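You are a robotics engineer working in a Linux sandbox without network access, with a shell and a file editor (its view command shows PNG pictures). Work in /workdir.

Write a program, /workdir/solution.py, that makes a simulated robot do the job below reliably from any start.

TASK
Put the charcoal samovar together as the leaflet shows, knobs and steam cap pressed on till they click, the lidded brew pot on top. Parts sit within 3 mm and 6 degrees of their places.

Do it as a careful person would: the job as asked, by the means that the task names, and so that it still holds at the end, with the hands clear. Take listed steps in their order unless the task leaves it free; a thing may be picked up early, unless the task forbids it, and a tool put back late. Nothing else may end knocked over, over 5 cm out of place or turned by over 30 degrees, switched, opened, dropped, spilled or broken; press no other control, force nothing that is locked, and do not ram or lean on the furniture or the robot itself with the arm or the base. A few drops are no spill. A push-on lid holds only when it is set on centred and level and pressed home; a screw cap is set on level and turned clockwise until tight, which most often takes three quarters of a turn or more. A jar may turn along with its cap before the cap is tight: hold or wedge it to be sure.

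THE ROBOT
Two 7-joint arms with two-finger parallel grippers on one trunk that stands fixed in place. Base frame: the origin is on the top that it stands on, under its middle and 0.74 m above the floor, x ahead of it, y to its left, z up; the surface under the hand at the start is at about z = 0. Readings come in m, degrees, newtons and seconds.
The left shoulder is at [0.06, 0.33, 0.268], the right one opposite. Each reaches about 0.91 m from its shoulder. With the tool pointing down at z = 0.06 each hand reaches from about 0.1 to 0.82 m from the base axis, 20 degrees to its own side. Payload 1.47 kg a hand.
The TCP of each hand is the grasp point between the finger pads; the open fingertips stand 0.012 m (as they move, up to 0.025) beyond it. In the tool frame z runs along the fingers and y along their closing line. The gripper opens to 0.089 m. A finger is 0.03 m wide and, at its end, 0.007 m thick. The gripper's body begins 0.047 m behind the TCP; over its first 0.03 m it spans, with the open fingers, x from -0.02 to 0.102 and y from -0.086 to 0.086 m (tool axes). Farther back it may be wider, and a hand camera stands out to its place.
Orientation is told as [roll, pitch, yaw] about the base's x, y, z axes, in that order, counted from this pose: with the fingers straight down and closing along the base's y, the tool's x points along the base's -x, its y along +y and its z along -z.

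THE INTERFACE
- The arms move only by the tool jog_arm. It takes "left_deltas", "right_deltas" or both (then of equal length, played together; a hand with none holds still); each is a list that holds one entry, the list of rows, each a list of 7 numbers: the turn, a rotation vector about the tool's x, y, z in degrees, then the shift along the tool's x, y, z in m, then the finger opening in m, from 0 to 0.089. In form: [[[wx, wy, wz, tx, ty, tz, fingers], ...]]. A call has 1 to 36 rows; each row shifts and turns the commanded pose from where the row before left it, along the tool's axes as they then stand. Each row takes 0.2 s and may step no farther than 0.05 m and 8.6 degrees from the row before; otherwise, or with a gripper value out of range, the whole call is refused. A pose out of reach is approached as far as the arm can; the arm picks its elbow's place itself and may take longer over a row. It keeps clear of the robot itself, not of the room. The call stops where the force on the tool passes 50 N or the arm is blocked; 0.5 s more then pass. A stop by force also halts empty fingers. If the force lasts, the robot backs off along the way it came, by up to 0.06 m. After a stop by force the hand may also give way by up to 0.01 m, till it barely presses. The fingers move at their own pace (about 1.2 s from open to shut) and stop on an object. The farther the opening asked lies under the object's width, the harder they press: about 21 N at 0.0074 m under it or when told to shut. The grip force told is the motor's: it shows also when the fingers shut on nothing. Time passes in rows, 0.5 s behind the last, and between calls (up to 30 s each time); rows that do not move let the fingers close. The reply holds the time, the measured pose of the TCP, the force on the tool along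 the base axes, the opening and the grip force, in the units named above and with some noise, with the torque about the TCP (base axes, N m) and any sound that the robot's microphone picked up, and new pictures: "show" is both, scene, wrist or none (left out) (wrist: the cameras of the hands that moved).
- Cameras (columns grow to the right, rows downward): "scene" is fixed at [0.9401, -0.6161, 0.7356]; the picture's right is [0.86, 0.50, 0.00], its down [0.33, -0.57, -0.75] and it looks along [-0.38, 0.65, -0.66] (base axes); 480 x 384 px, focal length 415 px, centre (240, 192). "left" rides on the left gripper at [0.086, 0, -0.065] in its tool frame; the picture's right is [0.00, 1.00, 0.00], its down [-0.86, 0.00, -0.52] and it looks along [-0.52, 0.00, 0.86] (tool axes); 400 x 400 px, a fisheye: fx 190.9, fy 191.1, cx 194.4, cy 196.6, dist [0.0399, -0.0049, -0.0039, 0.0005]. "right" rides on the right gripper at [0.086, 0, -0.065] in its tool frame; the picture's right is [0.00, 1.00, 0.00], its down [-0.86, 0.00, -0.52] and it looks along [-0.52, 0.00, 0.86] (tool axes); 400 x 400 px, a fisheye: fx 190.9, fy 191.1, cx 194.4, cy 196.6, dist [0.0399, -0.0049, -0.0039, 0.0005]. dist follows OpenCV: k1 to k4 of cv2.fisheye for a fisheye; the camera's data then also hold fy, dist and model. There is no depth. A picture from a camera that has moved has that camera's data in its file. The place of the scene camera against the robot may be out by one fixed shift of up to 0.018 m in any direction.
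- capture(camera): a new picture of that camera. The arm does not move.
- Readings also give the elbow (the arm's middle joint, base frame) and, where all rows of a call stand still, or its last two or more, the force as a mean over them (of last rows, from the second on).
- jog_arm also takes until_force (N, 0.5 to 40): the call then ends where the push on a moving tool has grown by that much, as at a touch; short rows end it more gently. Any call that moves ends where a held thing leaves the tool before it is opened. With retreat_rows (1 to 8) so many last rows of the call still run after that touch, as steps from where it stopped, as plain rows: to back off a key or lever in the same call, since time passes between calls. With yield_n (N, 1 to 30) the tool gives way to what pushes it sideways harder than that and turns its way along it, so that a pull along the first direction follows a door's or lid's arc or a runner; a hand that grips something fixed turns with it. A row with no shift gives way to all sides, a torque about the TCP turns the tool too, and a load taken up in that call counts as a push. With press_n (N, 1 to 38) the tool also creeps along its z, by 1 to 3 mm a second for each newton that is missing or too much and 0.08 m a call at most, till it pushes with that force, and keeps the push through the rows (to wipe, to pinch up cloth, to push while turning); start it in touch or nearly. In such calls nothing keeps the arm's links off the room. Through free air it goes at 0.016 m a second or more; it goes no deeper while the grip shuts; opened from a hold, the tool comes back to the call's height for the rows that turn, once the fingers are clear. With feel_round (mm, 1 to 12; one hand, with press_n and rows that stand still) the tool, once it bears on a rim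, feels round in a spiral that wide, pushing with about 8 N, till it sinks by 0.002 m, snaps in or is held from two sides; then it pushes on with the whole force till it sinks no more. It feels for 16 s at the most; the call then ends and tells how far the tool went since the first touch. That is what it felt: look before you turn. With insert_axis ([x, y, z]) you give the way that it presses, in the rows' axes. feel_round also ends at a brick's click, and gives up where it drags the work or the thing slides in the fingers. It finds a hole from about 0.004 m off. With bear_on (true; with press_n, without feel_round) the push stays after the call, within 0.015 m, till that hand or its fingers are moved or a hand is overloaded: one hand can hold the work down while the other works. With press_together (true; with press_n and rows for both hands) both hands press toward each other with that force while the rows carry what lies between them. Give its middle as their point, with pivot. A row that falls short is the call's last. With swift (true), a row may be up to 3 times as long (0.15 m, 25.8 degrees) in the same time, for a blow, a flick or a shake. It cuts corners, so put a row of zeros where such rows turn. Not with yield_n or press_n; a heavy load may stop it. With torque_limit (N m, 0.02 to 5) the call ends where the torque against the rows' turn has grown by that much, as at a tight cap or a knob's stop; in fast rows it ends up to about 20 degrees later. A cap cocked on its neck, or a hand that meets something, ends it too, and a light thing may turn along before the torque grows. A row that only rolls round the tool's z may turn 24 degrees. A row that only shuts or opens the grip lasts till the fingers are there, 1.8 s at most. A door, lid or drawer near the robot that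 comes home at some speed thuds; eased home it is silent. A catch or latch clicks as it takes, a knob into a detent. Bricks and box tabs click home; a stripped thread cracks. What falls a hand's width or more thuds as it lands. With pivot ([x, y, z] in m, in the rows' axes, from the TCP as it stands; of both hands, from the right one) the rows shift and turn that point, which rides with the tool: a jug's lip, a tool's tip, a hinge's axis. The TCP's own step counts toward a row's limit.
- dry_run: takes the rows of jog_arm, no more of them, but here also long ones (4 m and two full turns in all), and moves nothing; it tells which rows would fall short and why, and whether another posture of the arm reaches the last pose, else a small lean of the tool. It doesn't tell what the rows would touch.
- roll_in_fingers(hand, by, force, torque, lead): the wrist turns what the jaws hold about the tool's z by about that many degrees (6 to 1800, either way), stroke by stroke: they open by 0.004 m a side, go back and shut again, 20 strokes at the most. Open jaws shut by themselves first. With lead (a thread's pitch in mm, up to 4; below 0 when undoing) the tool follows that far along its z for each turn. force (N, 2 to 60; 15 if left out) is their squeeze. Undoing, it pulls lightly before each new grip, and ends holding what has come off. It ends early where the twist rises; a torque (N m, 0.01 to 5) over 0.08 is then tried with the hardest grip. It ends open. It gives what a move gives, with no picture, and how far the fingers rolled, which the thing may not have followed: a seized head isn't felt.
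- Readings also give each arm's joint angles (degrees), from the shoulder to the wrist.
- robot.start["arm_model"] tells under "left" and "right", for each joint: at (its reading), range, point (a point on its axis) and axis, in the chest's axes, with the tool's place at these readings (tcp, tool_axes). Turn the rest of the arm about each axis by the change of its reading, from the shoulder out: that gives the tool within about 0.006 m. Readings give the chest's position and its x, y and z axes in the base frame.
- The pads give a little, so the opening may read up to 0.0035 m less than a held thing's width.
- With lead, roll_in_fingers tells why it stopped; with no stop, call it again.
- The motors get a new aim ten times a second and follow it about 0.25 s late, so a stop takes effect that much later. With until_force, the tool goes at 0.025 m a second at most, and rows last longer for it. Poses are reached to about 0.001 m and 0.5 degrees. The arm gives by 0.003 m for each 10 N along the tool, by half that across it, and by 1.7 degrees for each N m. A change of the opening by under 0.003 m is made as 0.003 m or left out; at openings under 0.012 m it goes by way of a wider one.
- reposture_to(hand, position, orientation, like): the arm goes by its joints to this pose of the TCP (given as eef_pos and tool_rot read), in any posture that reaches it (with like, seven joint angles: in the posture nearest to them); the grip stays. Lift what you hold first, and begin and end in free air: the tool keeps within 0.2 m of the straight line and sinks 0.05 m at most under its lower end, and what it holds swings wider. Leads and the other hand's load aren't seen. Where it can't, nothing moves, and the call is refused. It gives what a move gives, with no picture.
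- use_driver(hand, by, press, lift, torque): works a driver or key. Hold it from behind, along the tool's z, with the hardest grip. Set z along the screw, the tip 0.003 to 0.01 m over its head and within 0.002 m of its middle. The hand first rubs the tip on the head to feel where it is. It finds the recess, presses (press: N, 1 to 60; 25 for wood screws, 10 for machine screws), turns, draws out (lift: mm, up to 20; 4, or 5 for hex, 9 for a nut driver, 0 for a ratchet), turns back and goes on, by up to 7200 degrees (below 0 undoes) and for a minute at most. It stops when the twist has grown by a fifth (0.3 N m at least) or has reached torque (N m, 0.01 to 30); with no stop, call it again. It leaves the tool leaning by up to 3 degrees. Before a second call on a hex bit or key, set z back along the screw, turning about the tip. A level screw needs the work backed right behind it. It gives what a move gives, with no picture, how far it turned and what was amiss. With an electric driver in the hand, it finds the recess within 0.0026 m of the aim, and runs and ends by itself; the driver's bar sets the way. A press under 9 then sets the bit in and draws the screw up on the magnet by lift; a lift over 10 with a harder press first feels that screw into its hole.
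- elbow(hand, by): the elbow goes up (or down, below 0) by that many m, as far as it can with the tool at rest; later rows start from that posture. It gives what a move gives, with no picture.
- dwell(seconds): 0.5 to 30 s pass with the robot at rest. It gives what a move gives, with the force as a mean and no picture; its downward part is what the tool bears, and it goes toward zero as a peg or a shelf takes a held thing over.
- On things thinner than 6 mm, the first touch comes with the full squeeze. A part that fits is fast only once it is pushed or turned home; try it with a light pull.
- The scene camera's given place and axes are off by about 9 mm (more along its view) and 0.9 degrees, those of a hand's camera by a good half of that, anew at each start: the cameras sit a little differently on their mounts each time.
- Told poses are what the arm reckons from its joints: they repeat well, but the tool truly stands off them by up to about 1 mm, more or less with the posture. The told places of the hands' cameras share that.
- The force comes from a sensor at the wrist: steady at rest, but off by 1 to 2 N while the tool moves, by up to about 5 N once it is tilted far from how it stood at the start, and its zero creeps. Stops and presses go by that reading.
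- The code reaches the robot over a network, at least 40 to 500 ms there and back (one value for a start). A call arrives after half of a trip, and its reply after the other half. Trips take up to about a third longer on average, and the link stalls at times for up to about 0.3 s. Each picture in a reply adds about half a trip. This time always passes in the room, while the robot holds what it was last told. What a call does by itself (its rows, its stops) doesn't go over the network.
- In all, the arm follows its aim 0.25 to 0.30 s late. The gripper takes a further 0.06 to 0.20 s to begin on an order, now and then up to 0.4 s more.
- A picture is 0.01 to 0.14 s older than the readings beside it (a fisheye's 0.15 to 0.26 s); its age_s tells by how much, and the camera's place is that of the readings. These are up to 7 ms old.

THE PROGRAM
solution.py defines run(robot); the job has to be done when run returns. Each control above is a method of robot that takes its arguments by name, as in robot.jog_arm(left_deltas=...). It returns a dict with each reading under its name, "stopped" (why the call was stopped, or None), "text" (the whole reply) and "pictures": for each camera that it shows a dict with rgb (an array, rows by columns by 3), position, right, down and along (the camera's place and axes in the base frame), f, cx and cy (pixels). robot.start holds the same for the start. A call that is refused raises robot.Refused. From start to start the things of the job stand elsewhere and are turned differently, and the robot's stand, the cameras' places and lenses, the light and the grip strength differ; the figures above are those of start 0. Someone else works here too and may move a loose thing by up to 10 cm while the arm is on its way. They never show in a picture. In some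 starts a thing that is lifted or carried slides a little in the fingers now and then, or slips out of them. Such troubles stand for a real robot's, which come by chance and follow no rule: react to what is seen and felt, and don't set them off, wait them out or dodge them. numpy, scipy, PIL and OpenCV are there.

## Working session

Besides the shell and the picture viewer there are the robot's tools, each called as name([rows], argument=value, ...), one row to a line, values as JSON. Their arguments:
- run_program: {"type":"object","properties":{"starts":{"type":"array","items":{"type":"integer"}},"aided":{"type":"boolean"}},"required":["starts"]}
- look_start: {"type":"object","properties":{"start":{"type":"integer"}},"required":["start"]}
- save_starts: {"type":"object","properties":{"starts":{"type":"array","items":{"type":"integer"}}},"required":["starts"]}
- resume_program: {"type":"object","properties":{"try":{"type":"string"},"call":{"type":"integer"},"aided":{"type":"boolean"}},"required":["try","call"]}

Start 0 reads:
t: 0.0
left_eef_pos: [0.3784, 0.1007, 0.4007]
left_tool_rot: [0.0, 0.0, 0.0]
left_ft_force: [0.0, 0.0, 0.0]
left_wrist_torque: [0.0, 0.0, 0.0]
left_grip_width: 0.0888
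left_gripper_force: 0.0
left_joint angles: [38.0, -14.9, -1.9, 104.0, -0.5, 90.9, -143.8]
left_elbow: [0.0409, 0.3471, 0.5648]
right_eef_pos: [0.358, -0.1575, 0.4008]
right_tool_rot: [-0.2, 0.1, -0.1]
right_ft_force: [0.0, 0.0, 0.0]
right_wrist_torque: [0.0, 0.0, 0.0]
right_grip_width: 0.0888
right_gripper_force: 0.0
right_joint angles: [64.5, -27.0, -24.5, 111.3, -10.9, 93.7, -138.2]
right_elbow: [0.0408, -0.4209, 0.551]
chest position: [-0.0001, -0.0, 0.2679]
chest axes: [[1.0, 0.0, 0.0], [0.0, 1.0, 0.0], [0.0, 0.0, 1.0]]
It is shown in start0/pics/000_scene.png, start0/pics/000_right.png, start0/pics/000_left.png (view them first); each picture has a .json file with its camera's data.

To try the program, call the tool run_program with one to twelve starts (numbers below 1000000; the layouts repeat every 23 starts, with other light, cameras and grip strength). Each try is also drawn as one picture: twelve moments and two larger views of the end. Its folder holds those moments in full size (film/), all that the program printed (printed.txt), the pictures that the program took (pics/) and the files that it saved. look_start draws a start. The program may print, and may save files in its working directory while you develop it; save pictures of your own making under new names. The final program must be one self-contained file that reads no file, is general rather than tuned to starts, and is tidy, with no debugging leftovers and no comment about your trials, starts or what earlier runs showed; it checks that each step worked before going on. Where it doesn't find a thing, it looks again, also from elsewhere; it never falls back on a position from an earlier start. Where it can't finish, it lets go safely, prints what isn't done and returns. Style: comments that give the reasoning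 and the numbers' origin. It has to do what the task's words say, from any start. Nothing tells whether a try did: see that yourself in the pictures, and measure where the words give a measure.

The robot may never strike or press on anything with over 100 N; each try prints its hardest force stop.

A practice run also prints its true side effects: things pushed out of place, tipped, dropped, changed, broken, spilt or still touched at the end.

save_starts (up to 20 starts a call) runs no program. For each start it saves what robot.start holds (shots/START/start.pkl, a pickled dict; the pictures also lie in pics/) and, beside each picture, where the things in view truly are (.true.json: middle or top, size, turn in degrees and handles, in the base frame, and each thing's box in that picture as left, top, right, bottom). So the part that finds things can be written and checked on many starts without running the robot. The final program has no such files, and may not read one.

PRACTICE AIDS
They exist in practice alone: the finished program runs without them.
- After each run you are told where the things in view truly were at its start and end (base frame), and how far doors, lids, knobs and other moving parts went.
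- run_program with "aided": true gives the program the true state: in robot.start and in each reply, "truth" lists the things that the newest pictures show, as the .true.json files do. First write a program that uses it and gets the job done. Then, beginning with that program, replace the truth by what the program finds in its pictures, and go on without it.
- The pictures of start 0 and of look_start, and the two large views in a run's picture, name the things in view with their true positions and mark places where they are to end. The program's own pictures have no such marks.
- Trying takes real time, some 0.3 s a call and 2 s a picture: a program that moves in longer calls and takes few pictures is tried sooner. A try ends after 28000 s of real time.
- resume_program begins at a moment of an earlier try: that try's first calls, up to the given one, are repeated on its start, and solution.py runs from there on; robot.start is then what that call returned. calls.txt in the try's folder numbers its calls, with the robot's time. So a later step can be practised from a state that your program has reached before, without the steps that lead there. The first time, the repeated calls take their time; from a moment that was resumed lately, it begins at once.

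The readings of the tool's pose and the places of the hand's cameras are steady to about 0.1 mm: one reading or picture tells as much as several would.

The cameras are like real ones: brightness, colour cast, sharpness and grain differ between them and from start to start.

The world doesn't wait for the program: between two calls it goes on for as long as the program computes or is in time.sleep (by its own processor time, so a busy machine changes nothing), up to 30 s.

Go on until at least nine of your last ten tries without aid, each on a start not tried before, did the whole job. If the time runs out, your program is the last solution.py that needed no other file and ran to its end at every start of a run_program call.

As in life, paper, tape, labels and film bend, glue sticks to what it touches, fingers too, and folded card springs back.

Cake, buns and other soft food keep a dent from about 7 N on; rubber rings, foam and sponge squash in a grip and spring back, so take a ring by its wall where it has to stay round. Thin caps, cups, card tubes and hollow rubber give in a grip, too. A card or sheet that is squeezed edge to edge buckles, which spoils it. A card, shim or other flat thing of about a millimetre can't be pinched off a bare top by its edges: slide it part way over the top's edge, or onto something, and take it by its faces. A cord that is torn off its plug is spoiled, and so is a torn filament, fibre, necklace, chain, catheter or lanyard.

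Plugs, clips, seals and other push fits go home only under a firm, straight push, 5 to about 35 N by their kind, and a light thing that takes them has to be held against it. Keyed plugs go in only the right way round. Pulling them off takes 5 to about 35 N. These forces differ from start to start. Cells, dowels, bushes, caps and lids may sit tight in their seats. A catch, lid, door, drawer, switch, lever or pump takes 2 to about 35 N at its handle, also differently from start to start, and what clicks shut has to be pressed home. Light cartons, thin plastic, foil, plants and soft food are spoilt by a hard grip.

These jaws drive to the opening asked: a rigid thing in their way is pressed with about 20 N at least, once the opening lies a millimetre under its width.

```bash
cd /workdir; ls -laR . | head -50; cat start0/pics/*.json; nproc; free -g; python3 -V; pip list 2>/dev/null
```

```text
.:
total 16
drwxr-xr-x  4 agent agent 4096 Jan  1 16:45 .
drwxr-xr-x 22 root  root  4096 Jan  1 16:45 ..
drwxr-xr-x  2 agent agent 4096 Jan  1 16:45 pics
drwxr-xr-x  3 agent agent 4096 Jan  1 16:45 start0

./pics:
total 8
drwxr-xr-x 2 agent agent 4096 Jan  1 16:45 .
drwxr-xr-x 4 agent agent 4096 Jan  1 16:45 ..

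./start0:
total 12
drwxr-xr-x 3 agent agent 4096 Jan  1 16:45 .
drwxr-xr-x 4 agent agent 4096 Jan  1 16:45 ..
drwxr-xr-x 2 agent agent 4096 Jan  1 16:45 pics

./start0/pics:
total 844
drwxr-xr-x 2 agent agent   4096 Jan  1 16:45 .
drwxr-xr-x 3 agent agent   4096 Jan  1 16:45 ..
-rw-r--r-- 1 agent agent    272 Jan  1  1970 000_left.json
-rw-r--r-- 1 agent agent 255215 Jan  1  1970 000_left.png
-rw-r--r-- 1 agent agent    273 Jan  1  1970 000_right.json
-rw-r--r-- 1 agent agent 257978 Jan  1  1970 000_right.png
-rw-r--r-- 1 agent agent    196 Jan  1  1970 000_scene.json
-rw-r--r-- 1 agent agent 326660 Jan  1  1970 000_scene.png
{"position": [0.2922, 0.1013, 0.4647], "right": [0.0003, 1.0, 0.0006], "down": [0.8556, -0.0006, 0.5176], "along": [0.5176, 0.0005, -0.8556], "f": 190.9, "cx": 194.4, "cy": 196.6, "fy": 191.1, "dist": [0.0399, -0.0049, -0.0039, 0.0005], "model": "fisheye", "age_s": 0.245}{"position": [0.2717, -0.1579, 0.466], "right": [0.0014, 1.0, -0.0019], "down": [0.8566, -0.0003, 0.5159], "along": [0.5159, -0.0025, -0.8566], "f": 190.9, "cx": 194.4, "cy": 196.6, "fy": 191.1, "dist": [0.0399, -0.0049, -0.0039, 0.0005], "model": "fisheye", "age_s": 0.19}{"position": [0.9401, -0.6161, 0.7356], "right": [0.8644, 0.5029, 0.0], "down": [0.3319, -0.5705, -0.7513], "along": [-0.3778, 0.6494, -0.66], "f": 415.3, "cx": 240.0, "cy": 192.0, "age_s": 0.025}2
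               total        used        free      shared  buff/cache   available
Mem:               3           0           3           0           0           3
Swap:              0           0           0
Python 3.13.15
```

View /workdir/start0/pics/000_scene.png

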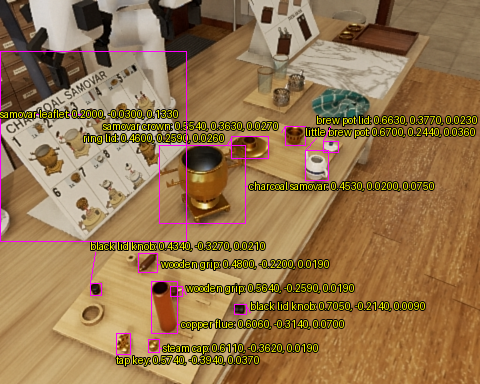

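View /workdir/start0/pics/000_right.png

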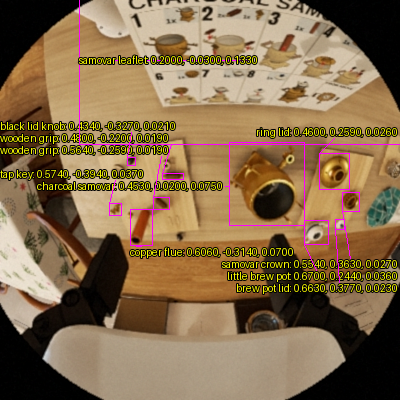

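View /workdir/start0/pics/000_left.png

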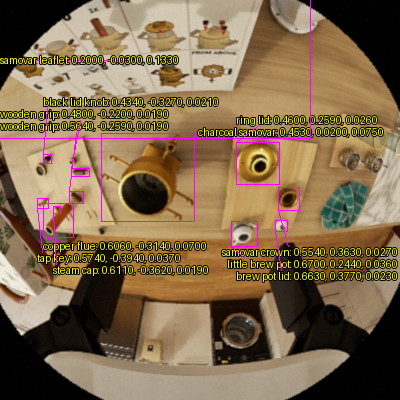

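save_starts(starts=[0,1,2,3,4,5,6,7,8,9,10,11])

```text
shots/0: start.pkl, pics/000_scene.true.json, pics/000_right.true.json, pics/000_left.true.json
shots/1: start.pkl, pics/000_scene.true.json, pics/000_right.true.json, pics/000_left.true.json
shots/2: start.pkl, pics/000_scene.true.json, pics/000_right.true.json, pics/000_left.true.json
shots/3: start.pkl, pics/000_scene.true.json, pics/000_right.true.json, pics/000_left.true.json
shots/4: start.pkl, pics/000_scene.true.json, pics/000_right.true.json, pics/000_left.true.json
shots/5: start.pkl, pics/000_scene.true.json, pics/000_right.true.json, pics/000_left.true.json
shots/6: start.pkl, pics/000_scene.true.json, pics/000_right.true.json, pics/000_left.true.json
shots/7: start.pkl, pics/000_scene.true.json, pics/000_right.true.json, pics/000_left.true.json
shots/8: start.pkl, pics/000_scene.true.json, pics/000_right.true.json, pics/000_left.true.json
shots/9: start.pkl, pics/000_scene.true.json, pics/000_right.true.json, pics/000_left.true.json
shots/10: start.pkl, pics/000_scene.true.json, pics/000_right.true.json, pics/000_left.true.json
shots/11: start.pkl, pics/000_scene.true.json, pics/000_right.true.json, pics/000_left.true.json
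```

look_start(start=1)

```text
t: 0.0
left_eef_pos: [0.3735, 0.1173, 0.4012]
left_tool_rot: [0.0, 0.0, 0.0]
left_ft_force: [0.0, 0.0, 0.0]
left_wrist_torque: [0.0, 0.0, 0.0]
left_grip_width: 0.0887
left_gripper_force: 0.1
left_joint angles: [50.1, -18.0, -12.7, 106.2, -3.9, 91.4, -142.0]
left_elbow: [0.0421, 0.3699, 0.5629]
right_eef_pos: [0.3672, -0.2807, 0.375]
right_tool_rot: [0.1, -0.1, 0.1]
right_ft_force: [0.0, 0.0, 0.0]
right_wrist_torque: [0.0, 0.0, 0.0]
right_grip_width: 0.0887
right_gripper_force: 0.0
right_joint angles: [75.2, -47.9, -38.6, 119.6, -28.0, 99.8, -138.3]
right_elbow: [0.0431, -0.5221, 0.4952]
chest position: [-0.0001, 0.0001, 0.2681]
chest axes: [[1.0, -0.0002, 0.0], [0.0002, 1.0, 0.0], [0.0, 0.0, 1.0]]
pictures: runs/002_start1/pics/000_scene.png, runs/002_start1/pics/000_right.png, runs/002_start1/pics/000_left.png
```

View /workdir/runs/002_start1/pics/000_scene.png

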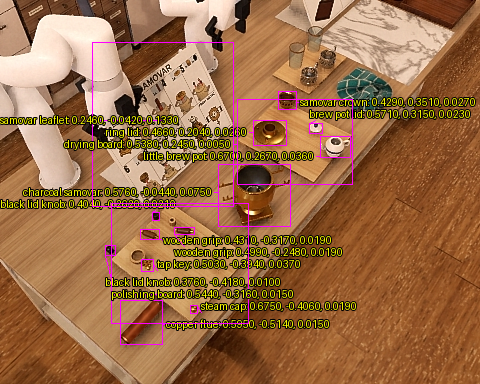

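save_starts(starts=[12,13,14,15,16,17,18,19,20,21,22])

```text
shots/12: start.pkl, pics/000_scene.true.json, pics/000_right.true.json, pics/000_left.true.json
shots/13: start.pkl, pics/000_scene.true.json, pics/000_right.true.json, pics/000_left.true.json
shots/14: start.pkl, pics/000_scene.true.json, pics/000_right.true.json, pics/000_left.true.json
shots/15: start.pkl, pics/000_scene.true.json, pics/000_right.true.json, pics/000_left.true.json
shots/16: start.pkl, pics/000_scene.true.json, pics/000_right.true.json, pics/000_left.true.json
shots/17: start.pkl, pics/000_scene.true.json, pics/000_right.true.json, pics/000_left.true.json
shots/18: start.pkl, pics/000_scene.true.json, pics/000_right.true.json, pics/000_left.true.json
shots/19: start.pkl, pics/000_scene.true.json, pics/000_right.true.json, pics/000_left.true.json
shots/20: start.pkl, pics/000_scene.true.json, pics/000_right.true.json, pics/000_left.true.json
shots/21: start.pkl, pics/000_scene.true.json, pics/000_right.true.json, pics/000_left.true.json
shots/22: start.pkl, pics/000_scene.true.json, pics/000_right.true.json, pics/000_left.true.json
```

```bash
cd /workdir; mkdir -p tmp; cat > tmp/list.py <<'E'
import json,glob,sys,pickle
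for s in map(int,sys.argv[1:]):
    seen={}
    for c in ['scene','left','right']:
        for t in json.load(open(f'shots/{s}/pics/000_{c}.true.json'))['things']:
            seen[(t['name'],tuple(t['centre']))]=t
    st=pickle.load(open(f'shots/{s}/start.pkl','rb'))
    print('--- start',s,st['left_eef_pos'],st['right_eef_pos'],st['pictures']['scene']['position'])
    for k,t in sorted(seen.items()):
        print(f"  {t['name']:20s}",t['centre'],t['size'],t['yaw'],t['tilt'],{k:v for k,v in t.items() if k not in('name','centre','size','yaw','tilt','box','foot_top_z')} or '')
E
python3 tmp/list.py 0 1 2 3 4 5 6 7 8 9 10 11
```

```text
--- start 0 [0.3784, 0.1007, 0.4007] [0.358, -0.1575, 0.4008] [ 0.9401 -0.6161  0.7356]
  black lid knob       [0.434, -0.327, 0.021] [0.02, 0.02, 0.021] 120.0 0 
  black lid knob       [0.705, -0.214, 0.009] [0.02, 0.02, 0.021] -91.0 81 
  brew pot lid         [0.663, 0.377, 0.023] [0.04, 0.04, 0.026] 161.0 0 
  charcoal samovar     [0.453, 0.02, 0.075] [0.192, 0.173, 0.15] -123.0 0 
  copper flue          [0.606, -0.314, 0.07] [0.032, 0.032, 0.12] 4.0 0 
  little brew pot      [0.67, 0.244, 0.036] [0.102, 0.058, 0.052] -33.0 0 
  ring lid             [0.46, 0.259, 0.026] [0.108, 0.108, 0.032] 89.0 0 
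  samovar crown        [0.554, 0.363, 0.027] [0.058, 0.058, 0.034] 83.0 0 
  samovar leaflet      [0.2, -0.03, 0.133] [0.42, 0.193, 0.265] 92.0 0 
  steam cap            [0.611, -0.362, 0.019] [0.017, 0.017, 0.018] 179.0 0 
  tap key              [0.574, -0.394, 0.037] [0.032, 0.018, 0.053] 97.0 0 
  wooden grip          [0.48, -0.22, 0.019] [0.018, 0.055, 0.018] -1.0 0 
  wooden grip          [0.564, -0.259, 0.019] [0.018, 0.055, 0.018] -47.0 0 
--- start 1 [0.3735, 0.1173, 0.4012] [0.3672, -0.2807, 0.375] [ 1.0856 -0.7504  1.2549]
  black lid knob       [0.376, -0.418, 0.01] [0.02, 0.02, 0.021] 78.0 84 
  black lid knob       [0.404, -0.262, 0.021] [0.02, 0.02, 0.021] 95.0 0 
  brew pot lid         [0.571, 0.315, 0.023] [0.04, 0.04, 0.026] 67.0 0 
  charcoal samovar     [0.576, -0.044, 0.075] [0.192, 0.173, 0.15] -124.0 0 
  copper flue          [0.595, -0.514, 0.015] [0.032, 0.032, 0.12] -179.0 90 
  drying board         [0.538, 0.245, 0.005] [0.24, 0.29, 0.01] 92.0 0 
  little brew pot      [0.67, 0.267, 0.036] [0.102, 0.058, 0.052] 51.0 0 
  polishing board      [0.544, -0.316, 0.015] [0.24, 0.29, 0.029] 91.0 0 
  ring lid             [0.466, 0.204, 0.026] [0.108, 0.108, 0.032] -158.0 0 
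  samovar crown        [0.429, 0.351, 0.027] [0.058, 0.058, 0.034] 129.0 0 
  samovar leaflet      [0.246, -0.042, 0.133] [0.42, 0.193, 0.265] 90.0 0 
  steam cap            [0.675, -0.406, 0.019] [0.017, 0.017, 0.018] 37.0 0 
  tap key              [0.503, -0.394, 0.037] [0.032, 0.018, 0.053] 67.0 0 
  wooden grip          [0.431, -0.317, 0.019] [0.018, 0.055, 0.018] 106.0 0 
  wooden grip          [0.499, -0.248, 0.019] [0.018, 0.055, 0.018] 121.0 0 
--- start 2 [0.3517, 0.1728, 0.383] [0.3557, -0.1628, 0.3265] [ 0.9299 -0.5399  0.7443]
  black lid knob       [0.504, -0.26, 0.021] [0.02, 0.02, 0.021] -80.0 0 
  black lid knob       [0.593, -0.224, 0.021] [0.02, 0.02, 0.021] -147.0 0 
  brew pot lid         [0.702, 0.433, 0.018] [0.04, 0.04, 0.026] 147.0 33 
  charcoal samovar     [0.592, 0.059, 0.075] [0.192, 0.173, 0.15] 159.0 0 
  copper flue          [0.44, -0.24, 0.07] [0.032, 0.032, 0.12] -152.0 0 
  little brew pot      [0.585, 0.413, 0.036] [0.102, 0.058, 0.052] -103.0 0 
  polishing board      [0.526, -0.22, 0.015] [0.24, 0.29, 0.029] 90.0 0 
  ring lid             [0.661, 0.268, 0.026] [0.108, 0.108, 0.032] 28.0 0 
  samovar crown        [0.39, 0.421, 0.024] [0.058, 0.058, 0.034] -102.0 23 
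  samovar leaflet      [0.225, -0.021, 0.133] [0.42, 0.193, 0.265] 84.0 0 
  steam cap            [0.662, -0.1, 0.019] [0.017, 0.017, 0.018] 119.0 0 
  tap key              [0.522, -0.111, 0.022] [0.032, 0.018, 0.053] 110.0 67 
  wooden grip          [0.586, -0.288, 0.019] [0.018, 0.055, 0.018] 72.0 0 
  wooden grip          [0.661, -0.156, 0.019] [0.018, 0.055, 0.018] -152.0 0 
--- start 3 [0.3791, 0.0973, 0.3692] [0.3485, -0.3046, 0.3739] [ 1.1257 -0.7991  1.1053]
  black lid knob       [0.574, -0.445, 0.011] [0.02, 0.02, 0.021] -167.0 0 
  black lid knob       [0.665, -0.309, 0.021] [0.02, 0.02, 0.021] -89.0 0 
  brew pot lid         [0.417, 0.347, 0.023] [0.04, 0.04, 0.026] 178.0 0 
  charcoal samovar     [0.631, -0.026, 0.075] [0.192, 0.173, 0.15] 144.0 0 
  copper flue          [0.524, -0.297, 0.07] [0.032, 0.032, 0.12] -178.0 0 
  drying board         [0.543, 0.238, 0.005] [0.24, 0.29, 0.01] 91.0 0 
  little brew pot      [0.648, 0.197, 0.036] [0.102, 0.058, 0.052] 27.0 0 
  polishing board      [0.54, -0.315, 0.015] [0.24, 0.29, 0.029] 90.0 0 
  ring lid             [0.401, 0.155, 0.026] [0.108, 0.108, 0.032] 11.0 0 
  samovar crown        [0.494, 0.294, 0.027] [0.058, 0.058, 0.034] 149.0 0 
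  samovar leaflet      [0.192, -0.014, 0.133] [0.42, 0.193, 0.265] 82.0 0 
  steam cap            [0.362, -0.255, 0.009] [0.017, 0.017, 0.018] -173.0 180 
  tap key              [0.656, -0.414, 0.037] [0.032, 0.018, 0.053] 5.0 0 
  wooden grip          [0.578, -0.31, 0.019] [0.018, 0.055, 0.018] -136.0 0 
  wooden grip          [0.593, -0.206, 0.019] [0.018, 0.055, 0.018] -151.0 0 
--- start 4 [0.329, 0.2125, 0.3606] [0.3631, -0.1468, 0.3087] [ 0.9673 -0.5726  0.6993]
  black lid knob       [0.481, -0.2, 0.021] [0.02, 0.02, 0.021] -140.0 0 
  black lid knob       [0.501, -0.259, 0.021] [0.02, 0.02, 0.021] 123.0 0 
  brew pot lid         [0.565, 0.414, 0.023] [0.04, 0.04, 0.026] 88.0 0 
  charcoal samovar     [0.586, 0.071, 0.075] [0.192, 0.173, 0.15] 94.0 0 
  copper flue          [0.574, -0.124, 0.07] [0.032, 0.032, 0.12] -175.0 0 
  drying board         [0.541, 0.33, 0.005] [0.24, 0.29, 0.01] 93.0 0 
  little brew pot      [0.626, 0.244, 0.036] [0.102, 0.058, 0.052] -16.0 0 
  polishing board      [0.54, -0.215, 0.015] [0.24, 0.29, 0.029] 90.0 0 
  ring lid             [0.422, 0.26, 0.026] [0.108, 0.108, 0.032] -83.0 0 
  samovar crown        [0.381, 0.379, 0.023] [0.058, 0.058, 0.034] 99.0 21 
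  samovar leaflet      [0.198, -0.011, 0.133] [0.42, 0.193, 0.265] 93.0 0 
  steam cap            [0.662, -0.316, 0.019] [0.017, 0.017, 0.018] 53.0 0 
  tap key              [0.476, -0.104, 0.037] [0.032, 0.018, 0.053] 148.0 0 
  wooden grip          [0.588, -0.329, 0.019] [0.018, 0.055, 0.018] -20.0 9 
  wooden grip          [0.671, -0.234, 0.019] [0.018, 0.055, 0.018] 176.0 9 
--- start 5 [0.3378, 0.1981, 0.3755] [0.3707, -0.1265, 0.4044] [ 1.0194 -0.4616  0.8243]
  black lid knob       [0.493, -0.297, 0.021] [0.02, 0.02, 0.021] 51.0 0 
  black lid knob       [0.55, -0.075, 0.011] [0.02, 0.02, 0.021] 0.0 160 
  brew pot lid         [0.685, 0.425, 0.023] [0.04, 0.04, 0.026] -60.0 0 
  charcoal samovar     [0.56, 0.062, 0.075] [0.192, 0.173, 0.15] -21.0 0 
  copper flue          [0.628, -0.117, 0.07] [0.032, 0.032, 0.12] -1.0 0 
  drying board         [0.555, 0.326, 0.005] [0.24, 0.29, 0.01] 88.0 0 
  little brew pot      [0.67, 0.262, 0.036] [0.102, 0.058, 0.052] -115.0 0 
  polishing board      [0.537, -0.232, 0.015] [0.24, 0.29, 0.029] 92.0 0 
  ring lid             [0.483, 0.269, 0.026] [0.108, 0.108, 0.032] 180.0 0 
  samovar crown        [0.596, 0.424, 0.027] [0.058, 0.058, 0.034] -171.0 0 
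  samovar leaflet      [0.216, -0.008, 0.133] [0.42, 0.193, 0.265] 100.0 0 
  steam cap            [0.405, -0.342, 0.019] [0.017, 0.017, 0.018] 18.0 0 
  tap key              [0.628, -0.342, 0.037] [0.032, 0.018, 0.053] -152.0 0 
  wooden grip          [0.435, -0.187, 0.019] [0.018, 0.055, 0.018] -104.0 0 
  wooden grip          [0.545, -0.224, 0.019] [0.018, 0.055, 0.018] -137.0 0 
--- start 6 [0.3646, 0.1434, 0.4013] [0.3312, -0.2089, 0.3568] [ 0.9363 -0.4922  0.8761]
  black lid knob       [0.384, -0.3, 0.011] [0.02, 0.02, 0.021] 21.0 0 
  black lid knob       [0.432, -0.305, 0.021] [0.02, 0.02, 0.021] 13.0 0 
  brew pot lid         [0.644, 0.128, 0.023] [0.04, 0.04, 0.026] 7.0 0 
  charcoal samovar     [0.558, -0.053, 0.075] [0.192, 0.173, 0.15] -29.0 0 
  copper flue          [0.561, -0.257, 0.07] [0.032, 0.032, 0.12] 166.0 0 
  drying board         [0.529, 0.225, 0.005] [0.24, 0.29, 0.01] 94.0 0 
  little brew pot      [0.597, 0.212, 0.036] [0.102, 0.058, 0.052] 14.0 0 
  polishing board      [0.54, -0.315, 0.015] [0.24, 0.29, 0.029] 90.0 0 
  ring lid             [0.448, 0.216, 0.026] [0.108, 0.108, 0.032] 34.0 0 
  samovar crown        [0.515, 0.358, 0.023] [0.058, 0.058, 0.034] 108.0 20 
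  samovar leaflet      [0.223, -0.002, 0.133] [0.42, 0.193, 0.265] 100.0 0 
  steam cap            [0.609, -0.405, 0.019] [0.017, 0.017, 0.018] -133.0 0 
  tap key              [0.624, -0.221, 0.037] [0.032, 0.018, 0.053] 176.0 0 
  wooden grip          [0.432, -0.222, 0.019] [0.018, 0.055, 0.018] 89.0 0 
  wooden grip          [0.531, -0.414, 0.019] [0.018, 0.055, 0.018] 34.0 0 
--- start 7 [0.4557, 0.0832, 0.3874] [0.3664, -0.2828, 0.3419] [ 0.7697 -0.6415  0.9276]
  black lid knob       [0.494, -0.241, 0.021] [0.02, 0.02, 0.021] 163.0 0 
  black lid knob       [0.679, -0.434, 0.021] [0.02, 0.02, 0.021] 48.0 0 
  brew pot lid         [0.656, 0.19, 0.023] [0.04, 0.04, 0.026] 142.0 0 
  charcoal samovar     [0.505, -0.033, 0.075] [0.192, 0.173, 0.15] -133.0 0 
  copper flue          [0.436, -0.427, 0.07] [0.032, 0.032, 0.12] 48.0 0 
  drying board         [0.545, 0.247, 0.005] [0.24, 0.29, 0.01] 85.0 0 
  little brew pot      [0.54, 0.179, 0.036] [0.102, 0.058, 0.052] -154.0 0 
  polishing board      [0.54, -0.315, 0.015] [0.24, 0.29, 0.029] 90.0 0 
  ring lid             [0.394, 0.328, 0.024] [0.108, 0.108, 0.032] 9.0 11 
  samovar crown        [0.551, 0.315, 0.027] [0.058, 0.058, 0.034] 59.0 0 
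  samovar leaflet      [0.2, -0.038, 0.133] [0.42, 0.193, 0.265] 90.0 0 
  steam cap            [0.439, -0.309, 0.019] [0.017, 0.017, 0.018] -99.0 0 
  tap key              [0.723, -0.284, 0.007] [0.032, 0.018, 0.053] -74.0 106 
  wooden grip          [0.306, -0.25, 0.009] [0.018, 0.055, 0.018] 10.0 154 
  wooden grip          [0.688, -0.175, 0.009] [0.018, 0.055, 0.018] 88.0 81 
--- start 8 [0.3639, 0.1453, 0.3247] [0.3409, -0.1929, 0.3828] [ 1.0406 -0.5344  0.7012]
  black lid knob       [0.457, -0.313, 0.021] [0.02, 0.02, 0.021] -93.0 0 
  black lid knob       [0.636, -0.364, 0.021] [0.02, 0.02, 0.021] -155.0 0 
  brew pot lid         [0.599, 0.412, 0.018] [0.04, 0.04, 0.026] 102.0 37 
  charcoal samovar     [0.588, 0.018, 0.075] [0.192, 0.173, 0.15] -94.0 0 
  copper flue          [0.682, -0.222, 0.07] [0.032, 0.032, 0.12] -82.0 0 
  drying board         [0.555, 0.283, 0.005] [0.24, 0.29, 0.01] 89.0 0 
  little brew pot      [0.635, 0.192, 0.036] [0.102, 0.058, 0.052] -8.0 0 
  polishing board      [0.538, -0.277, 0.015] [0.24, 0.29, 0.029] 85.0 0 
  ring lid             [0.404, 0.218, 0.025] [0.108, 0.108, 0.032] 143.0 13 
  samovar crown        [0.442, 0.356, 0.027] [0.058, 0.058, 0.034] 3.0 0 
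  samovar leaflet      [0.198, -0.03, 0.133] [0.42, 0.193, 0.265] 89.0 0 
  steam cap            [0.638, -0.266, 0.019] [0.017, 0.017, 0.018] -24.0 0 
  tap key              [0.401, -0.276, 0.037] [0.032, 0.018, 0.053] -14.0 0 
  wooden grip          [0.383, -0.235, 0.014] [0.018, 0.055, 0.018] -59.0 78 
  wooden grip          [0.494, -0.268, 0.019] [0.018, 0.055, 0.018] -92.0 9 
--- start 9 [0.3849, 0.0725, 0.3971] [0.3527, -0.1704, 0.3911] [0.8477 0.4242 0.928 ]
  black lid knob       [0.519, -0.378, 0.021] [0.02, 0.02, 0.021] 43.0 0 
  black lid knob       [0.646, -0.17, 0.01] [0.02, 0.02, 0.021] -174.0 97 
  brew pot lid         [0.558, 0.263, 0.023] [0.04, 0.04, 0.026] -152.0 0 
  charcoal samovar     [0.586, -0.033, 0.075] [0.192, 0.173, 0.15] -99.0 0 
  copper flue          [0.607, -0.363, 0.07] [0.032, 0.032, 0.12] 96.0 0 
  drying board         [0.524, 0.217, 0.005] [0.24, 0.29, 0.01] 89.0 0 
  little brew pot      [0.639, 0.158, 0.036] [0.102, 0.058, 0.052] -63.0 0 
  ring lid             [0.387, 0.228, 0.026] [0.108, 0.108, 0.032] -8.0 0 
  samovar crown        [0.467, 0.337, 0.027] [0.058, 0.058, 0.034] -65.0 0 
  samovar leaflet      [0.186, -0.039, 0.133] [0.42, 0.193, 0.265] 88.0 0 
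  steam cap            [0.406, -0.298, 0.009] [0.017, 0.017, 0.018] 43.0 0 
  tap key              [0.441, -0.237, 0.037] [0.032, 0.018, 0.053] 116.0 0 
  wooden grip          [0.567, -0.3, 0.019] [0.018, 0.055, 0.018] 163.0 9 
  wooden grip          [0.611, -0.432, 0.019] [0.018, 0.055, 0.018] -148.0 9 
--- start 10 [0.3846, 0.0747, 0.3411] [0.4016, -0.2307, 0.3224] [ 0.8685 -0.7897  0.7569]
  black lid knob       [0.386, -0.433, 0.021] [0.02, 0.02, 0.021] -25.0 0 
  black lid knob       [0.576, -0.369, 0.021] [0.02, 0.02, 0.021] -48.0 0 
  brew pot lid         [0.619, 0.196, 0.023] [0.04, 0.04, 0.026] -150.0 0 
  charcoal samovar     [0.499, -0.103, 0.075] [0.192, 0.173, 0.15] -15.0 0 
  copper flue          [0.43, -0.495, 0.07] [0.032, 0.032, 0.12] 70.0 0 
  drying board         [0.549, 0.164, 0.005] [0.24, 0.29, 0.01] 98.0 0 
  little brew pot      [0.671, 0.075, 0.036] [0.102, 0.058, 0.052] 83.0 0 
  polishing board      [0.518, -0.38, 0.015] [0.24, 0.29, 0.029] 91.0 0 
  ring lid             [0.413, 0.278, 0.024] [0.108, 0.108, 0.032] -79.0 11 
  samovar crown        [0.533, 0.298, 0.023] [0.058, 0.058, 0.034] 28.0 19 
  samovar leaflet      [0.188, -0.057, 0.133] [0.42, 0.193, 0.265] 86.0 0 
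  steam cap            [0.519, -0.471, 0.019] [0.017, 0.017, 0.018] -68.0 0 
  tap key              [0.63, -0.296, 0.037] [0.032, 0.018, 0.053] -110.0 0 
  wooden grip          [0.432, -0.364, 0.019] [0.018, 0.055, 0.018] -1.0 0 
  wooden grip          [0.696, -0.356, 0.009] [0.018, 0.055, 0.018] -15.0 0 
--- start 11 [0.3594, 0.1555, 0.3249] [0.3713, -0.1232, 0.3684] [ 0.9063 -0.4535  0.8634]
  black lid knob       [0.62, -0.09, 0.011] [0.02, 0.02, 0.021] -157.0 0 
  black lid knob       [0.682, -0.205, 0.011] [0.02, 0.02, 0.021] 169.0 0 
  brew pot lid         [0.581, 0.422, 0.023] [0.04, 0.04, 0.026] 129.0 0 
  charcoal samovar     [0.525, 0.039, 0.075] [0.192, 0.173, 0.15] 90.0 0 
  copper flue          [0.511, -0.339, 0.07] [0.032, 0.032, 0.12] 36.0 0 
  drying board         [0.542, 0.316, 0.005] [0.24, 0.29, 0.01] 88.0 0 
  little brew pot      [0.601, 0.279, 0.036] [0.102, 0.058, 0.052] -15.0 0 
  polishing board      [0.527, -0.222, 0.015] [0.24, 0.29, 0.029] 92.0 0 
  ring lid             [0.448, 0.221, 0.026] [0.108, 0.108, 0.032] -171.0 0 
  samovar crown        [0.404, 0.342, 0.027] [0.058, 0.058, 0.034] 1.0 0 
  samovar leaflet      [0.213, -0.051, 0.133] [0.42, 0.193, 0.265] 98.0 0 
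  steam cap            [0.605, -0.311, 0.019] [0.017, 0.017, 0.018] 127.0 0 
  tap key              [0.44, -0.193, 0.037] [0.032, 0.018, 0.053] -9.0 0 
  wooden grip          [0.388, -0.113, 0.019] [0.018, 0.055, 0.018] 36.0 9 
  wooden grip          [0.504, -0.11, 0.019] [0.018, 0.055, 0.018] 76.0 9 
```

```bash
cd /workdir; python3 tmp/list.py 12 13 14 15 16 17 18 19 20 21 22 | sed -E 's/\] \[[^]]*\]/]/' 
```

```text
--- start 12 [0.3643, 0.1441, 0.3863] [ 0.8574 -0.4453  0.9335]
  black lid knob       [0.484, -0.186, 0.021] -168.0 0 
  black lid knob       [0.617, -0.086, 0.009] 170.0 82 
  brew pot lid         [0.563, 0.348, 0.023] 163.0 0 
  charcoal samovar     [0.509, 0.06, 0.075] 30.0 0 
  copper flue          [0.621, -0.214, 0.07] -13.0 0 
  little brew pot      [0.481, 0.419, 0.036] -5.0 0 
  polishing board      [0.54, -0.22, 0.015] 85.0 0 
  ring lid             [0.446, 0.291, 0.026] -154.0 0 
  samovar crown        [0.696, 0.429, 0.024] -98.0 26 
  samovar leaflet      [0.186, -0.004, 0.133] 88.0 0 
  steam cap            [0.514, -0.124, 0.019] -15.0 0 
  tap key              [0.668, -0.262, 0.037] -53.0 0 
  wooden grip          [0.411, -0.199, 0.019] -3.0 0 
  wooden grip          [0.526, -0.333, 0.019] 105.0 0 
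--- start 13 [0.363, 0.1474, 0.3786] [ 0.9508 -0.5921  1.2278]
  black lid knob       [0.427, -0.231, 0.021] 86.0 0 
  black lid knob       [0.554, -0.206, 0.021] -99.0 0 
  brew pot lid         [0.656, 0.328, 0.023] 50.0 0 
  charcoal samovar     [0.648, -0.05, 0.075] -2.0 0 
  copper flue          [0.398, -0.312, 0.07] 30.0 0 
  drying board         [0.538, 0.241, 0.005] 87.0 0 
  little brew pot      [0.417, 0.183, 0.036] 170.0 0 
  polishing board      [0.539, -0.318, 0.015] 90.0 0 
  ring lid             [0.505, 0.293, 0.026] -1.0 0 
  samovar crown        [0.389, 0.346, 0.024] 157.0 24 
  samovar leaflet      [0.2, -0.044, 0.133] 96.0 0 
  steam cap            [0.621, -0.24, 0.019] 32.0 0 
  tap key              [0.637, -0.324, 0.037] 69.0 0 
  wooden grip          [0.489, -0.217, 0.019] -165.0 0 
  wooden grip          [0.696, -0.294, 0.009] -172.0 0 
--- start 14 [0.3732, 0.1186, 0.323] [ 1.0881 -0.577   0.7453]
  black lid knob       [0.516, -0.424, 0.021] 180.0 0 
  black lid knob       [0.618, -0.312, 0.021] -68.0 0 
  brew pot lid         [0.674, 0.366, 0.018] -130.0 34 
  charcoal samovar     [0.521, -0.04, 0.075] -54.0 0 
  copper flue          [0.432, -0.243, 0.07] -76.0 0 
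  drying board         [0.54, 0.235, 0.005] 90.0 0 
  little brew pot      [0.652, 0.215, 0.036] -100.0 0 
  polishing board      [0.55, -0.33, 0.015] 88.0 0 
  ring lid             [0.438, 0.214, 0.026] -178.0 0 
  samovar crown        [0.512, 0.325, 0.027] -73.0 0 
  samovar leaflet      [0.213, -0.047, 0.133] 86.0 0 
  steam cap            [0.53, -0.328, 0.019] -136.0 0 
  tap key              [0.669, -0.287, 0.037] -49.0 0 
  wooden grip          [0.434, -0.338, 0.019] 49.0 0 
  wooden grip          [0.647, -0.444, 0.019] -75.0 0 
--- start 15 [0.3698, 0.1284, 0.4043] [ 1.0476 -0.6139  1.2063]
  black lid knob       [0.508, -0.414, 0.021] 117.0 0 
  black lid knob       [0.685, -0.378, 0.021] 12.0 0 
  brew pot lid         [0.382, 0.231, 0.018] -94.0 29 
  charcoal samovar     [0.616, -0.033, 0.075] -19.0 0 
  copper flue          [0.608, -0.377, 0.07] -8.0 0 
  drying board         [0.54, 0.235, 0.005] 90.0 0 
  little brew pot      [0.647, 0.154, 0.036] -145.0 0 
  polishing board      [0.546, -0.316, 0.015] 93.0 0 
  ring lid             [0.392, 0.12, 0.024] 30.0 10 
  samovar crown        [0.503, 0.366, 0.024] -39.0 22 
  samovar leaflet      [0.196, -0.037, 0.133] 91.0 0 
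  steam cap            [0.419, -0.265, 0.019] 162.0 0 
  tap key              [0.568, -0.272, 0.037] -34.0 0 
  wooden grip          [0.382, -0.377, 0.009] 162.0 117 
  wooden grip          [0.572, -0.211, 0.019] 71.0 0 
--- start 16 [0.3883, 0.0438, 0.3144] [ 1.1798 -0.7859  1.055 ]
  black lid knob       [0.397, -0.327, 0.009] 59.0 84 
  black lid knob       [0.559, -0.224, 0.011] 89.0 180 
  brew pot lid         [0.654, 0.242, 0.023] 9.0 0 
  charcoal samovar     [0.544, -0.084, 0.075] -81.0 0 
  copper flue          [0.351, -0.467, 0.015] 90.0 90 
  drying board         [0.543, 0.187, 0.005] 89.0 0 
  little brew pot      [0.674, 0.112, 0.036] -173.0 0 
  polishing board      [0.562, -0.382, 0.015] 91.0 0 
  ring lid             [0.456, 0.114, 0.026] -159.0 0 
  samovar crown        [0.577, 0.304, 0.027] 125.0 0 
  samovar leaflet      [0.213, -0.059, 0.133] 91.0 0 
  steam cap            [0.505, -0.339, 0.019] -18.0 0 
  tap key              [0.571, -0.409, 0.037] -31.0 0 
  wooden grip          [0.599, -0.27, 0.019] 159.0 9 
  wooden grip          [0.627, -0.494, 0.019] -87.0 9 
--- start 17 [0.3739, 0.1145, 0.3932] [0.9001 0.8073 1.1768]
  black lid knob       [0.444, -0.392, 0.01] 153.0 84 
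  black lid knob       [0.578, -0.334, 0.021] 141.0 0 
  brew pot lid         [0.59, 0.402, 0.023] -80.0 0 
  charcoal samovar     [0.481, 0.043, 0.075] -168.0 0 
  copper flue          [0.643, -0.027, 0.016] 175.0 90 
  little brew pot      [0.681, 0.272, 0.036] -54.0 0 
  polishing board      [0.546, -0.217, 0.015] 85.0 0 
  ring lid             [0.46, 0.223, 0.026] 5.0 0 
  samovar crown        [0.5, 0.438, 0.027] -162.0 0 
  samovar leaflet      [0.208, -0.026, 0.133] 102.0 0 
  steam cap            [0.415, -0.144, 0.019] 59.0 0 
  tap key              [0.623, -0.213, 0.037] 75.0 0 
  wooden grip          [0.458, -0.227, 0.019] 40.0 0 
  wooden grip          [0.561, -0.267, 0.019] 61.0 0 
--- start 18 [0.3625, 0.1473, 0.349] [ 1.0241 -0.5488  0.9211]
  black lid knob       [0.474, -0.151, 0.021] -154.0 0 
  black lid knob       [0.725, -0.434, 0.009] 54.0 84 
  brew pot lid         [0.489, 0.393, 0.023] -15.0 0 
  charcoal samovar     [0.539, 0.007, 0.075] -55.0 0 
  copper flue          [0.535, -0.24, 0.07] 60.0 0 
  drying board         [0.5, 0.315, 0.005] 97.0 0 
  little brew pot      [0.607, 0.384, 0.036] 127.0 0 
  polishing board      [0.54, -0.265, 0.015] 90.0 0 
  ring lid             [0.395, 0.255, 0.026] 161.0 0 
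  samovar crown        [0.392, 0.414, 0.027] 40.0 0 
  samovar leaflet      [0.238, -0.1, 0.133] 87.0 0 
  steam cap            [0.598, -0.261, 0.019] 0.0 0 
  tap key              [0.47, -0.262, 0.037] -115.0 0 
  wooden grip          [0.574, -0.374, 0.019] 166.0 9 
  wooden grip          [0.661, -0.298, 0.019] 11.0 9 
--- start 19 [0.362, 0.1492, 0.4098] [ 0.7393 -0.4705  0.8531]
  black lid knob       [0.51, -0.114, 0.021] -166.0 0 
  black lid knob       [0.554, -0.089, 0.009] 163.0 82 
  brew pot lid         [0.569, 0.439, 0.023] -172.0 0 
  charcoal samovar     [0.619, 0.05, 0.075] 99.0 0 
  copper flue          [0.343, -0.179, 0.028] -65.0 78 
  little brew pot      [0.688, 0.231, 0.036] -39.0 0 
  polishing board      [0.543, -0.231, 0.015] 86.0 0 
  ring lid             [0.437, 0.224, 0.026] 75.0 0 
  samovar crown        [0.412, 0.408, 0.027] 82.0 0 
  samovar leaflet      [0.212, -0.046, 0.133] 83.0 0 
  steam cap            [0.409, -0.118, 0.019] 78.0 0 
  tap key              [0.451, -0.197, 0.037] 82.0 0 
  wooden grip          [0.407, -0.264, 0.019] -6.0 9 
  wooden grip          [0.547, -0.251, 0.019] 138.0 9 
--- start 20 [0.3765, 0.1048, 0.3927] [ 0.7957 -0.5066  0.9038]
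  black lid knob       [0.371, -0.188, 0.009] -76.0 82 
  black lid knob       [0.507, -0.353, 0.021] -42.0 0 
  brew pot lid         [0.646, 0.302, 0.023] -114.0 0 
  charcoal samovar     [0.52, -0.015, 0.075] -84.0 0 
  copper flue          [0.457, -0.267, 0.07] -97.0 0 
  little brew pot      [0.552, 0.197, 0.036] -106.0 0 
  ring lid             [0.389, 0.259, 0.025] 60.0 12 
  samovar crown        [0.428, 0.384, 0.027] 108.0 0 
  samovar leaflet      [0.191, -0.005, 0.133] 90.0 0 
  steam cap            [0.586, -0.272, 0.019] -23.0 0 
  tap key              [0.511, -0.242, 0.037] -78.0 0 
  wooden grip          [0.628, -0.38, 0.019] 142.0 9 
  wooden grip          [0.674, -0.284, 0.019] -24.0 9 
--- start 21 [0.3738, 0.1163, 0.4072] [ 0.9202 -0.5876  0.8322]
  black lid knob       [0.631, -0.256, 0.021] 142.0 0 
  black lid knob       [0.651, -0.316, 0.021] 149.0 0 
  brew pot lid         [0.68, 0.312, 0.023] 112.0 0 
  charcoal samovar     [0.518, -0.051, 0.075] 100.0 0 
  copper flue          [0.35, -0.362, 0.016] -89.0 90 
  little brew pot      [0.665, 0.162, 0.036] 92.0 0 
  polishing board      [0.572, -0.312, 0.015] 91.0 0 
  ring lid             [0.478, 0.157, 0.026] 38.0 0 
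  samovar crown        [0.415, 0.362, 0.023] 37.0 17 
  samovar leaflet      [0.197, -0.039, 0.133] 96.0 0 
  steam cap            [0.684, -0.142, 0.008] -153.0 96 
  tap key              [0.519, -0.284, 0.037] 82.0 0 
  wooden grip          [0.466, -0.213, 0.019] -4.0 0 
  wooden grip          [0.643, -0.393, 0.019] -72.0 0 
--- start 22 [0.3678, 0.1363, 0.3623] [0.9551 0.4934 0.7878]
  black lid knob       [0.461, -0.325, 0.021] -26.0 0 
  black lid knob       [0.647, -0.317, 0.021] -63.0 0 
  brew pot lid         [0.579, 0.325, 0.023] -161.0 0 
  charcoal samovar     [0.443, -0.052, 0.075] -83.0 0 
  copper flue          [0.526, -0.368, 0.07] -21.0 0 
  drying board         [0.55, 0.218, 0.005] 83.0 0 
  little brew pot      [0.58, 0.152, 0.036] 169.0 0 
  polishing board      [0.54, -0.315, 0.015] 90.0 0 
  ring lid             [0.386, 0.16, 0.024] 5.0 11 
  samovar crown        [0.6, 0.239, 0.027] -98.0 0 
  samovar leaflet      [0.19, -0.035, 0.133] 97.0 0 
  steam cap            [0.506, -0.196, 0.019] 72.0 0 
  tap key              [0.695, -0.219, 0.027] 169.0 0 
  wooden grip          [0.364, -0.322, 0.009] -25.0 171 
  wooden grip          [0.631, -0.409, 0.019] -13.0 0 
```

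```bash
cd /workdir; python3 -c "
from PIL import Image
im=Image.open('shots/0/pics/000_scene.png');im.resize((1440,1152),Image.LANCZOS).save('tmp/a.png')"
```

```text
(no output)
```

View /workdir/tmp/a.png

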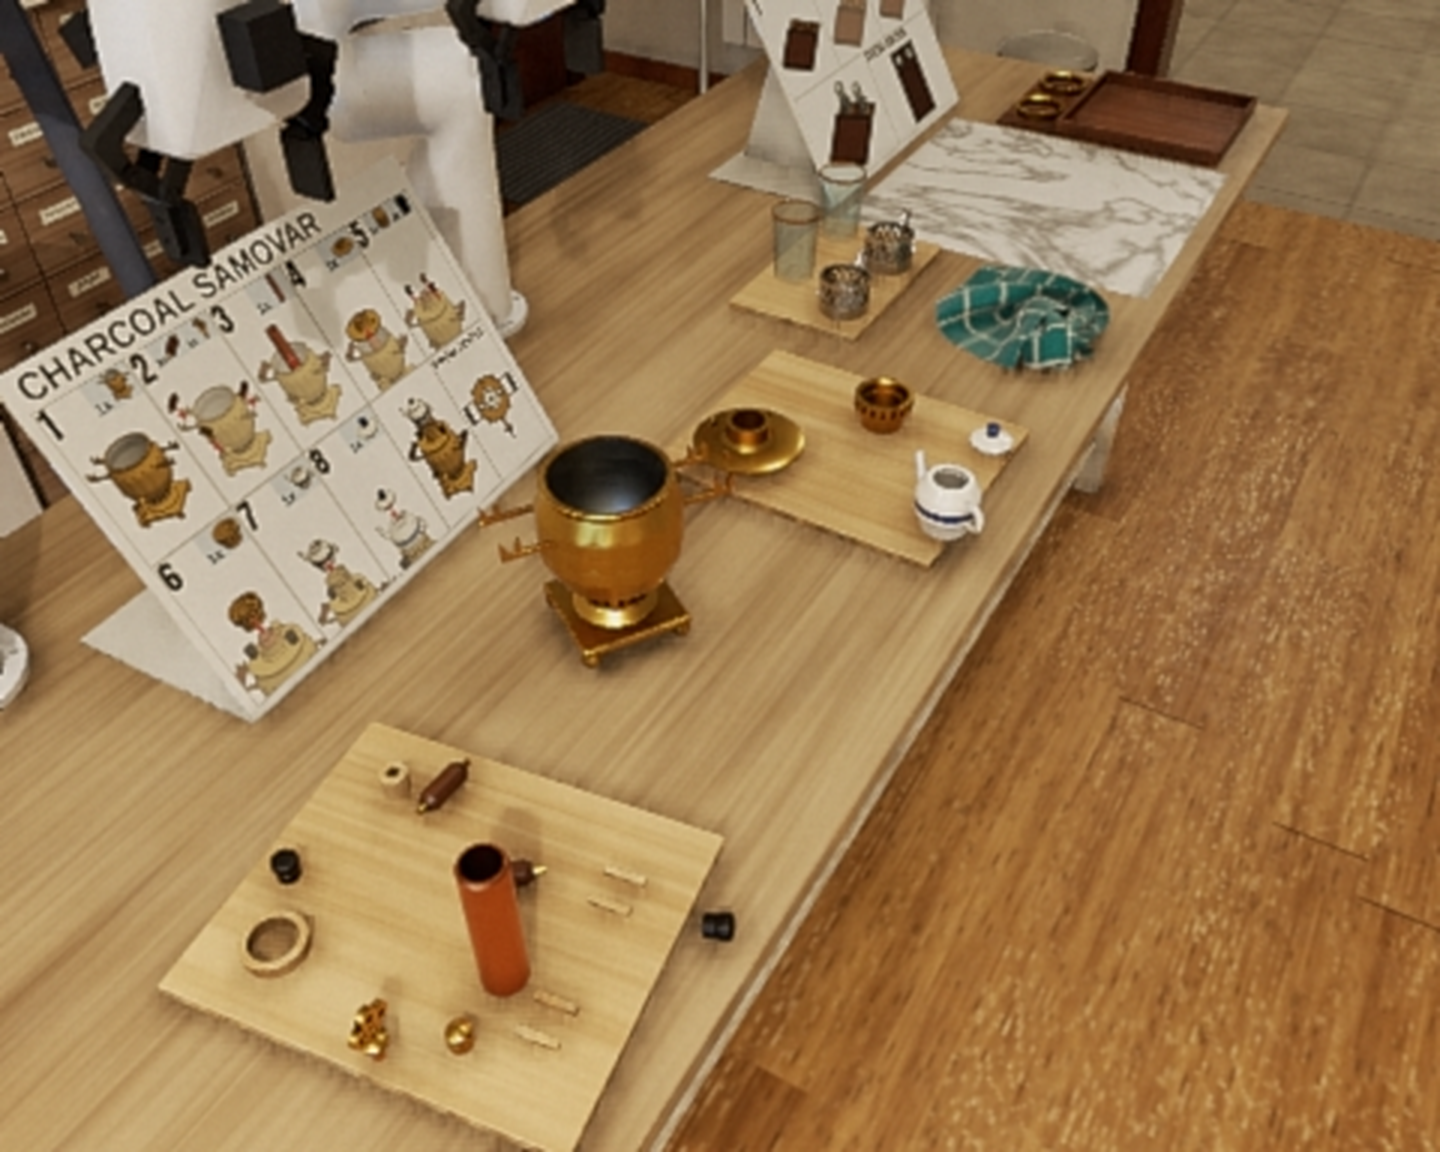

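```bash
cd /workdir; cat > dev.py <<'E'
"""Development helpers (exploration only)."""
import numpy as np, pickle, time
from scipy.spatial.transform import Rotation as Rot
R0=np.diag([-1.,1,-1])
def rpy(r,p,y): return Rot.from_euler('xyz',[r,p,y],degrees=True).as_matrix()@R0
def to_rpy(R): return Rot.from_matrix(R@R0).as_euler('xyz',degrees=True)
def rv(v): return Rot.from_rotvec(np.radians(v)).as_matrix()
CAM=np.array([0.086,0,-0.065])
class Dev:
    def __init__(s,robot):
        s.r=robot; s.last=robot.start; s.shots=[]
        s.open={h:0.089 for h in('left','right')}
    def pose(s,h): return np.array(s.last[h+'_eef_pos']),rpy(*s.last[h+'_tool_rot'])
    def rows(s,h,p,R,op=None,step=0.045,astep=8.0,p0=None,Ra=None):
        if p0 is None: p0,Ra=s.pose(h)
        if op is not None: s.open[h]=op
        w=Rot.from_matrix(Ra.T@R).as_rotvec(degrees=True)
        n=int(max(1,np.ceil(np.linalg.norm(p-p0)/step),np.ceil(np.linalg.norm(w)/astep)))
        out=[];Rc=Ra
        for i in range(n):
            out.append([*(w/n),*(Rc.T@(p-p0)/n),s.open[h]]); Rc=Rc@rv(w/n)
        return [[float(x) for x in r] for r in out]
    def go(s,h,p,R=None,op=None,show=None,step=0.045,astep=8.0,**kw):
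        if R is None: R=s.pose(h)[1]
        rows=s.rows(h,np.array(p,float),R,op,step,astep)
        for i in range(0,len(rows),36):
            a={h+'_deltas':[rows[i:i+36]]}
            if show and i+36>=len(rows): a['show']=show
            s.last=s.r.jog_arm(**a,**kw)
            if s.last['stopped']: print('STOPPED',s.last['stopped']); break
        q,Q=s.pose(h)
        print(h,'t',s.last['t'],'err mm',np.round((q-p)*1e3,1),'deg',np.round(Rot.from_matrix(Q@R.T).as_rotvec(degrees=True),1),s.last[h+'_joint angles'],s.last[h+'_ft_force'])
        return s.last
    def snap(s,h,tag=''):
        r=s.r.capture(camera=h); s.shots.append((tag,h,r,dict(s.last,pictures=None))); return r
    def save(s,name='shots.pkl'): pickle.dump(s.shots,open(name,'wb'))
def cam_pose(target,dist,yaw,elev):
    """tool pose whose camera looks at target from dist, heading yaw, looking down by elev degrees"""
    R=rpy(0,elev-58.8,yaw)
    along=R@np.array([-0.518,0,0.8556])
    return np.array(target)-dist*along-R@CAM,R
E
cat > solution.py <<'E'
import sys; sys.path.insert(0,'/workdir')
from dev import *
def run(robot):
    d=Dev(robot)
    print([a for a in dir(robot) if not a.startswith('_')])
    print(robot.start.keys())
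    r=d.snap('left'); print(r.keys()); print(r['text'])
    d.go('left',[0.35,0.3,0.4],rpy(0,0,0))
    for y in (-90,90):
        rows=d.rows('right',np.array([0.4,-0.15,0.4]),rpy(0,0,y))
        print(robot.dry_run(right_deltas=[rows])['text'])
        rows=d.rows('left',np.array([0.4,0.2,0.4]),rpy(0,0,y))
        print(robot.dry_run(left_deltas=[rows])['text'])
    r=d.go('right',[0.36,-0.15,0.4],rpy(0,0,20),show='wrist'); print(r['text'])
    r=d.go('left',[0.35,0.3,0.4],rpy(0,0,20),show='wrist'); print(r['text'])
    d.save()
E
```

```text
(no output)
```

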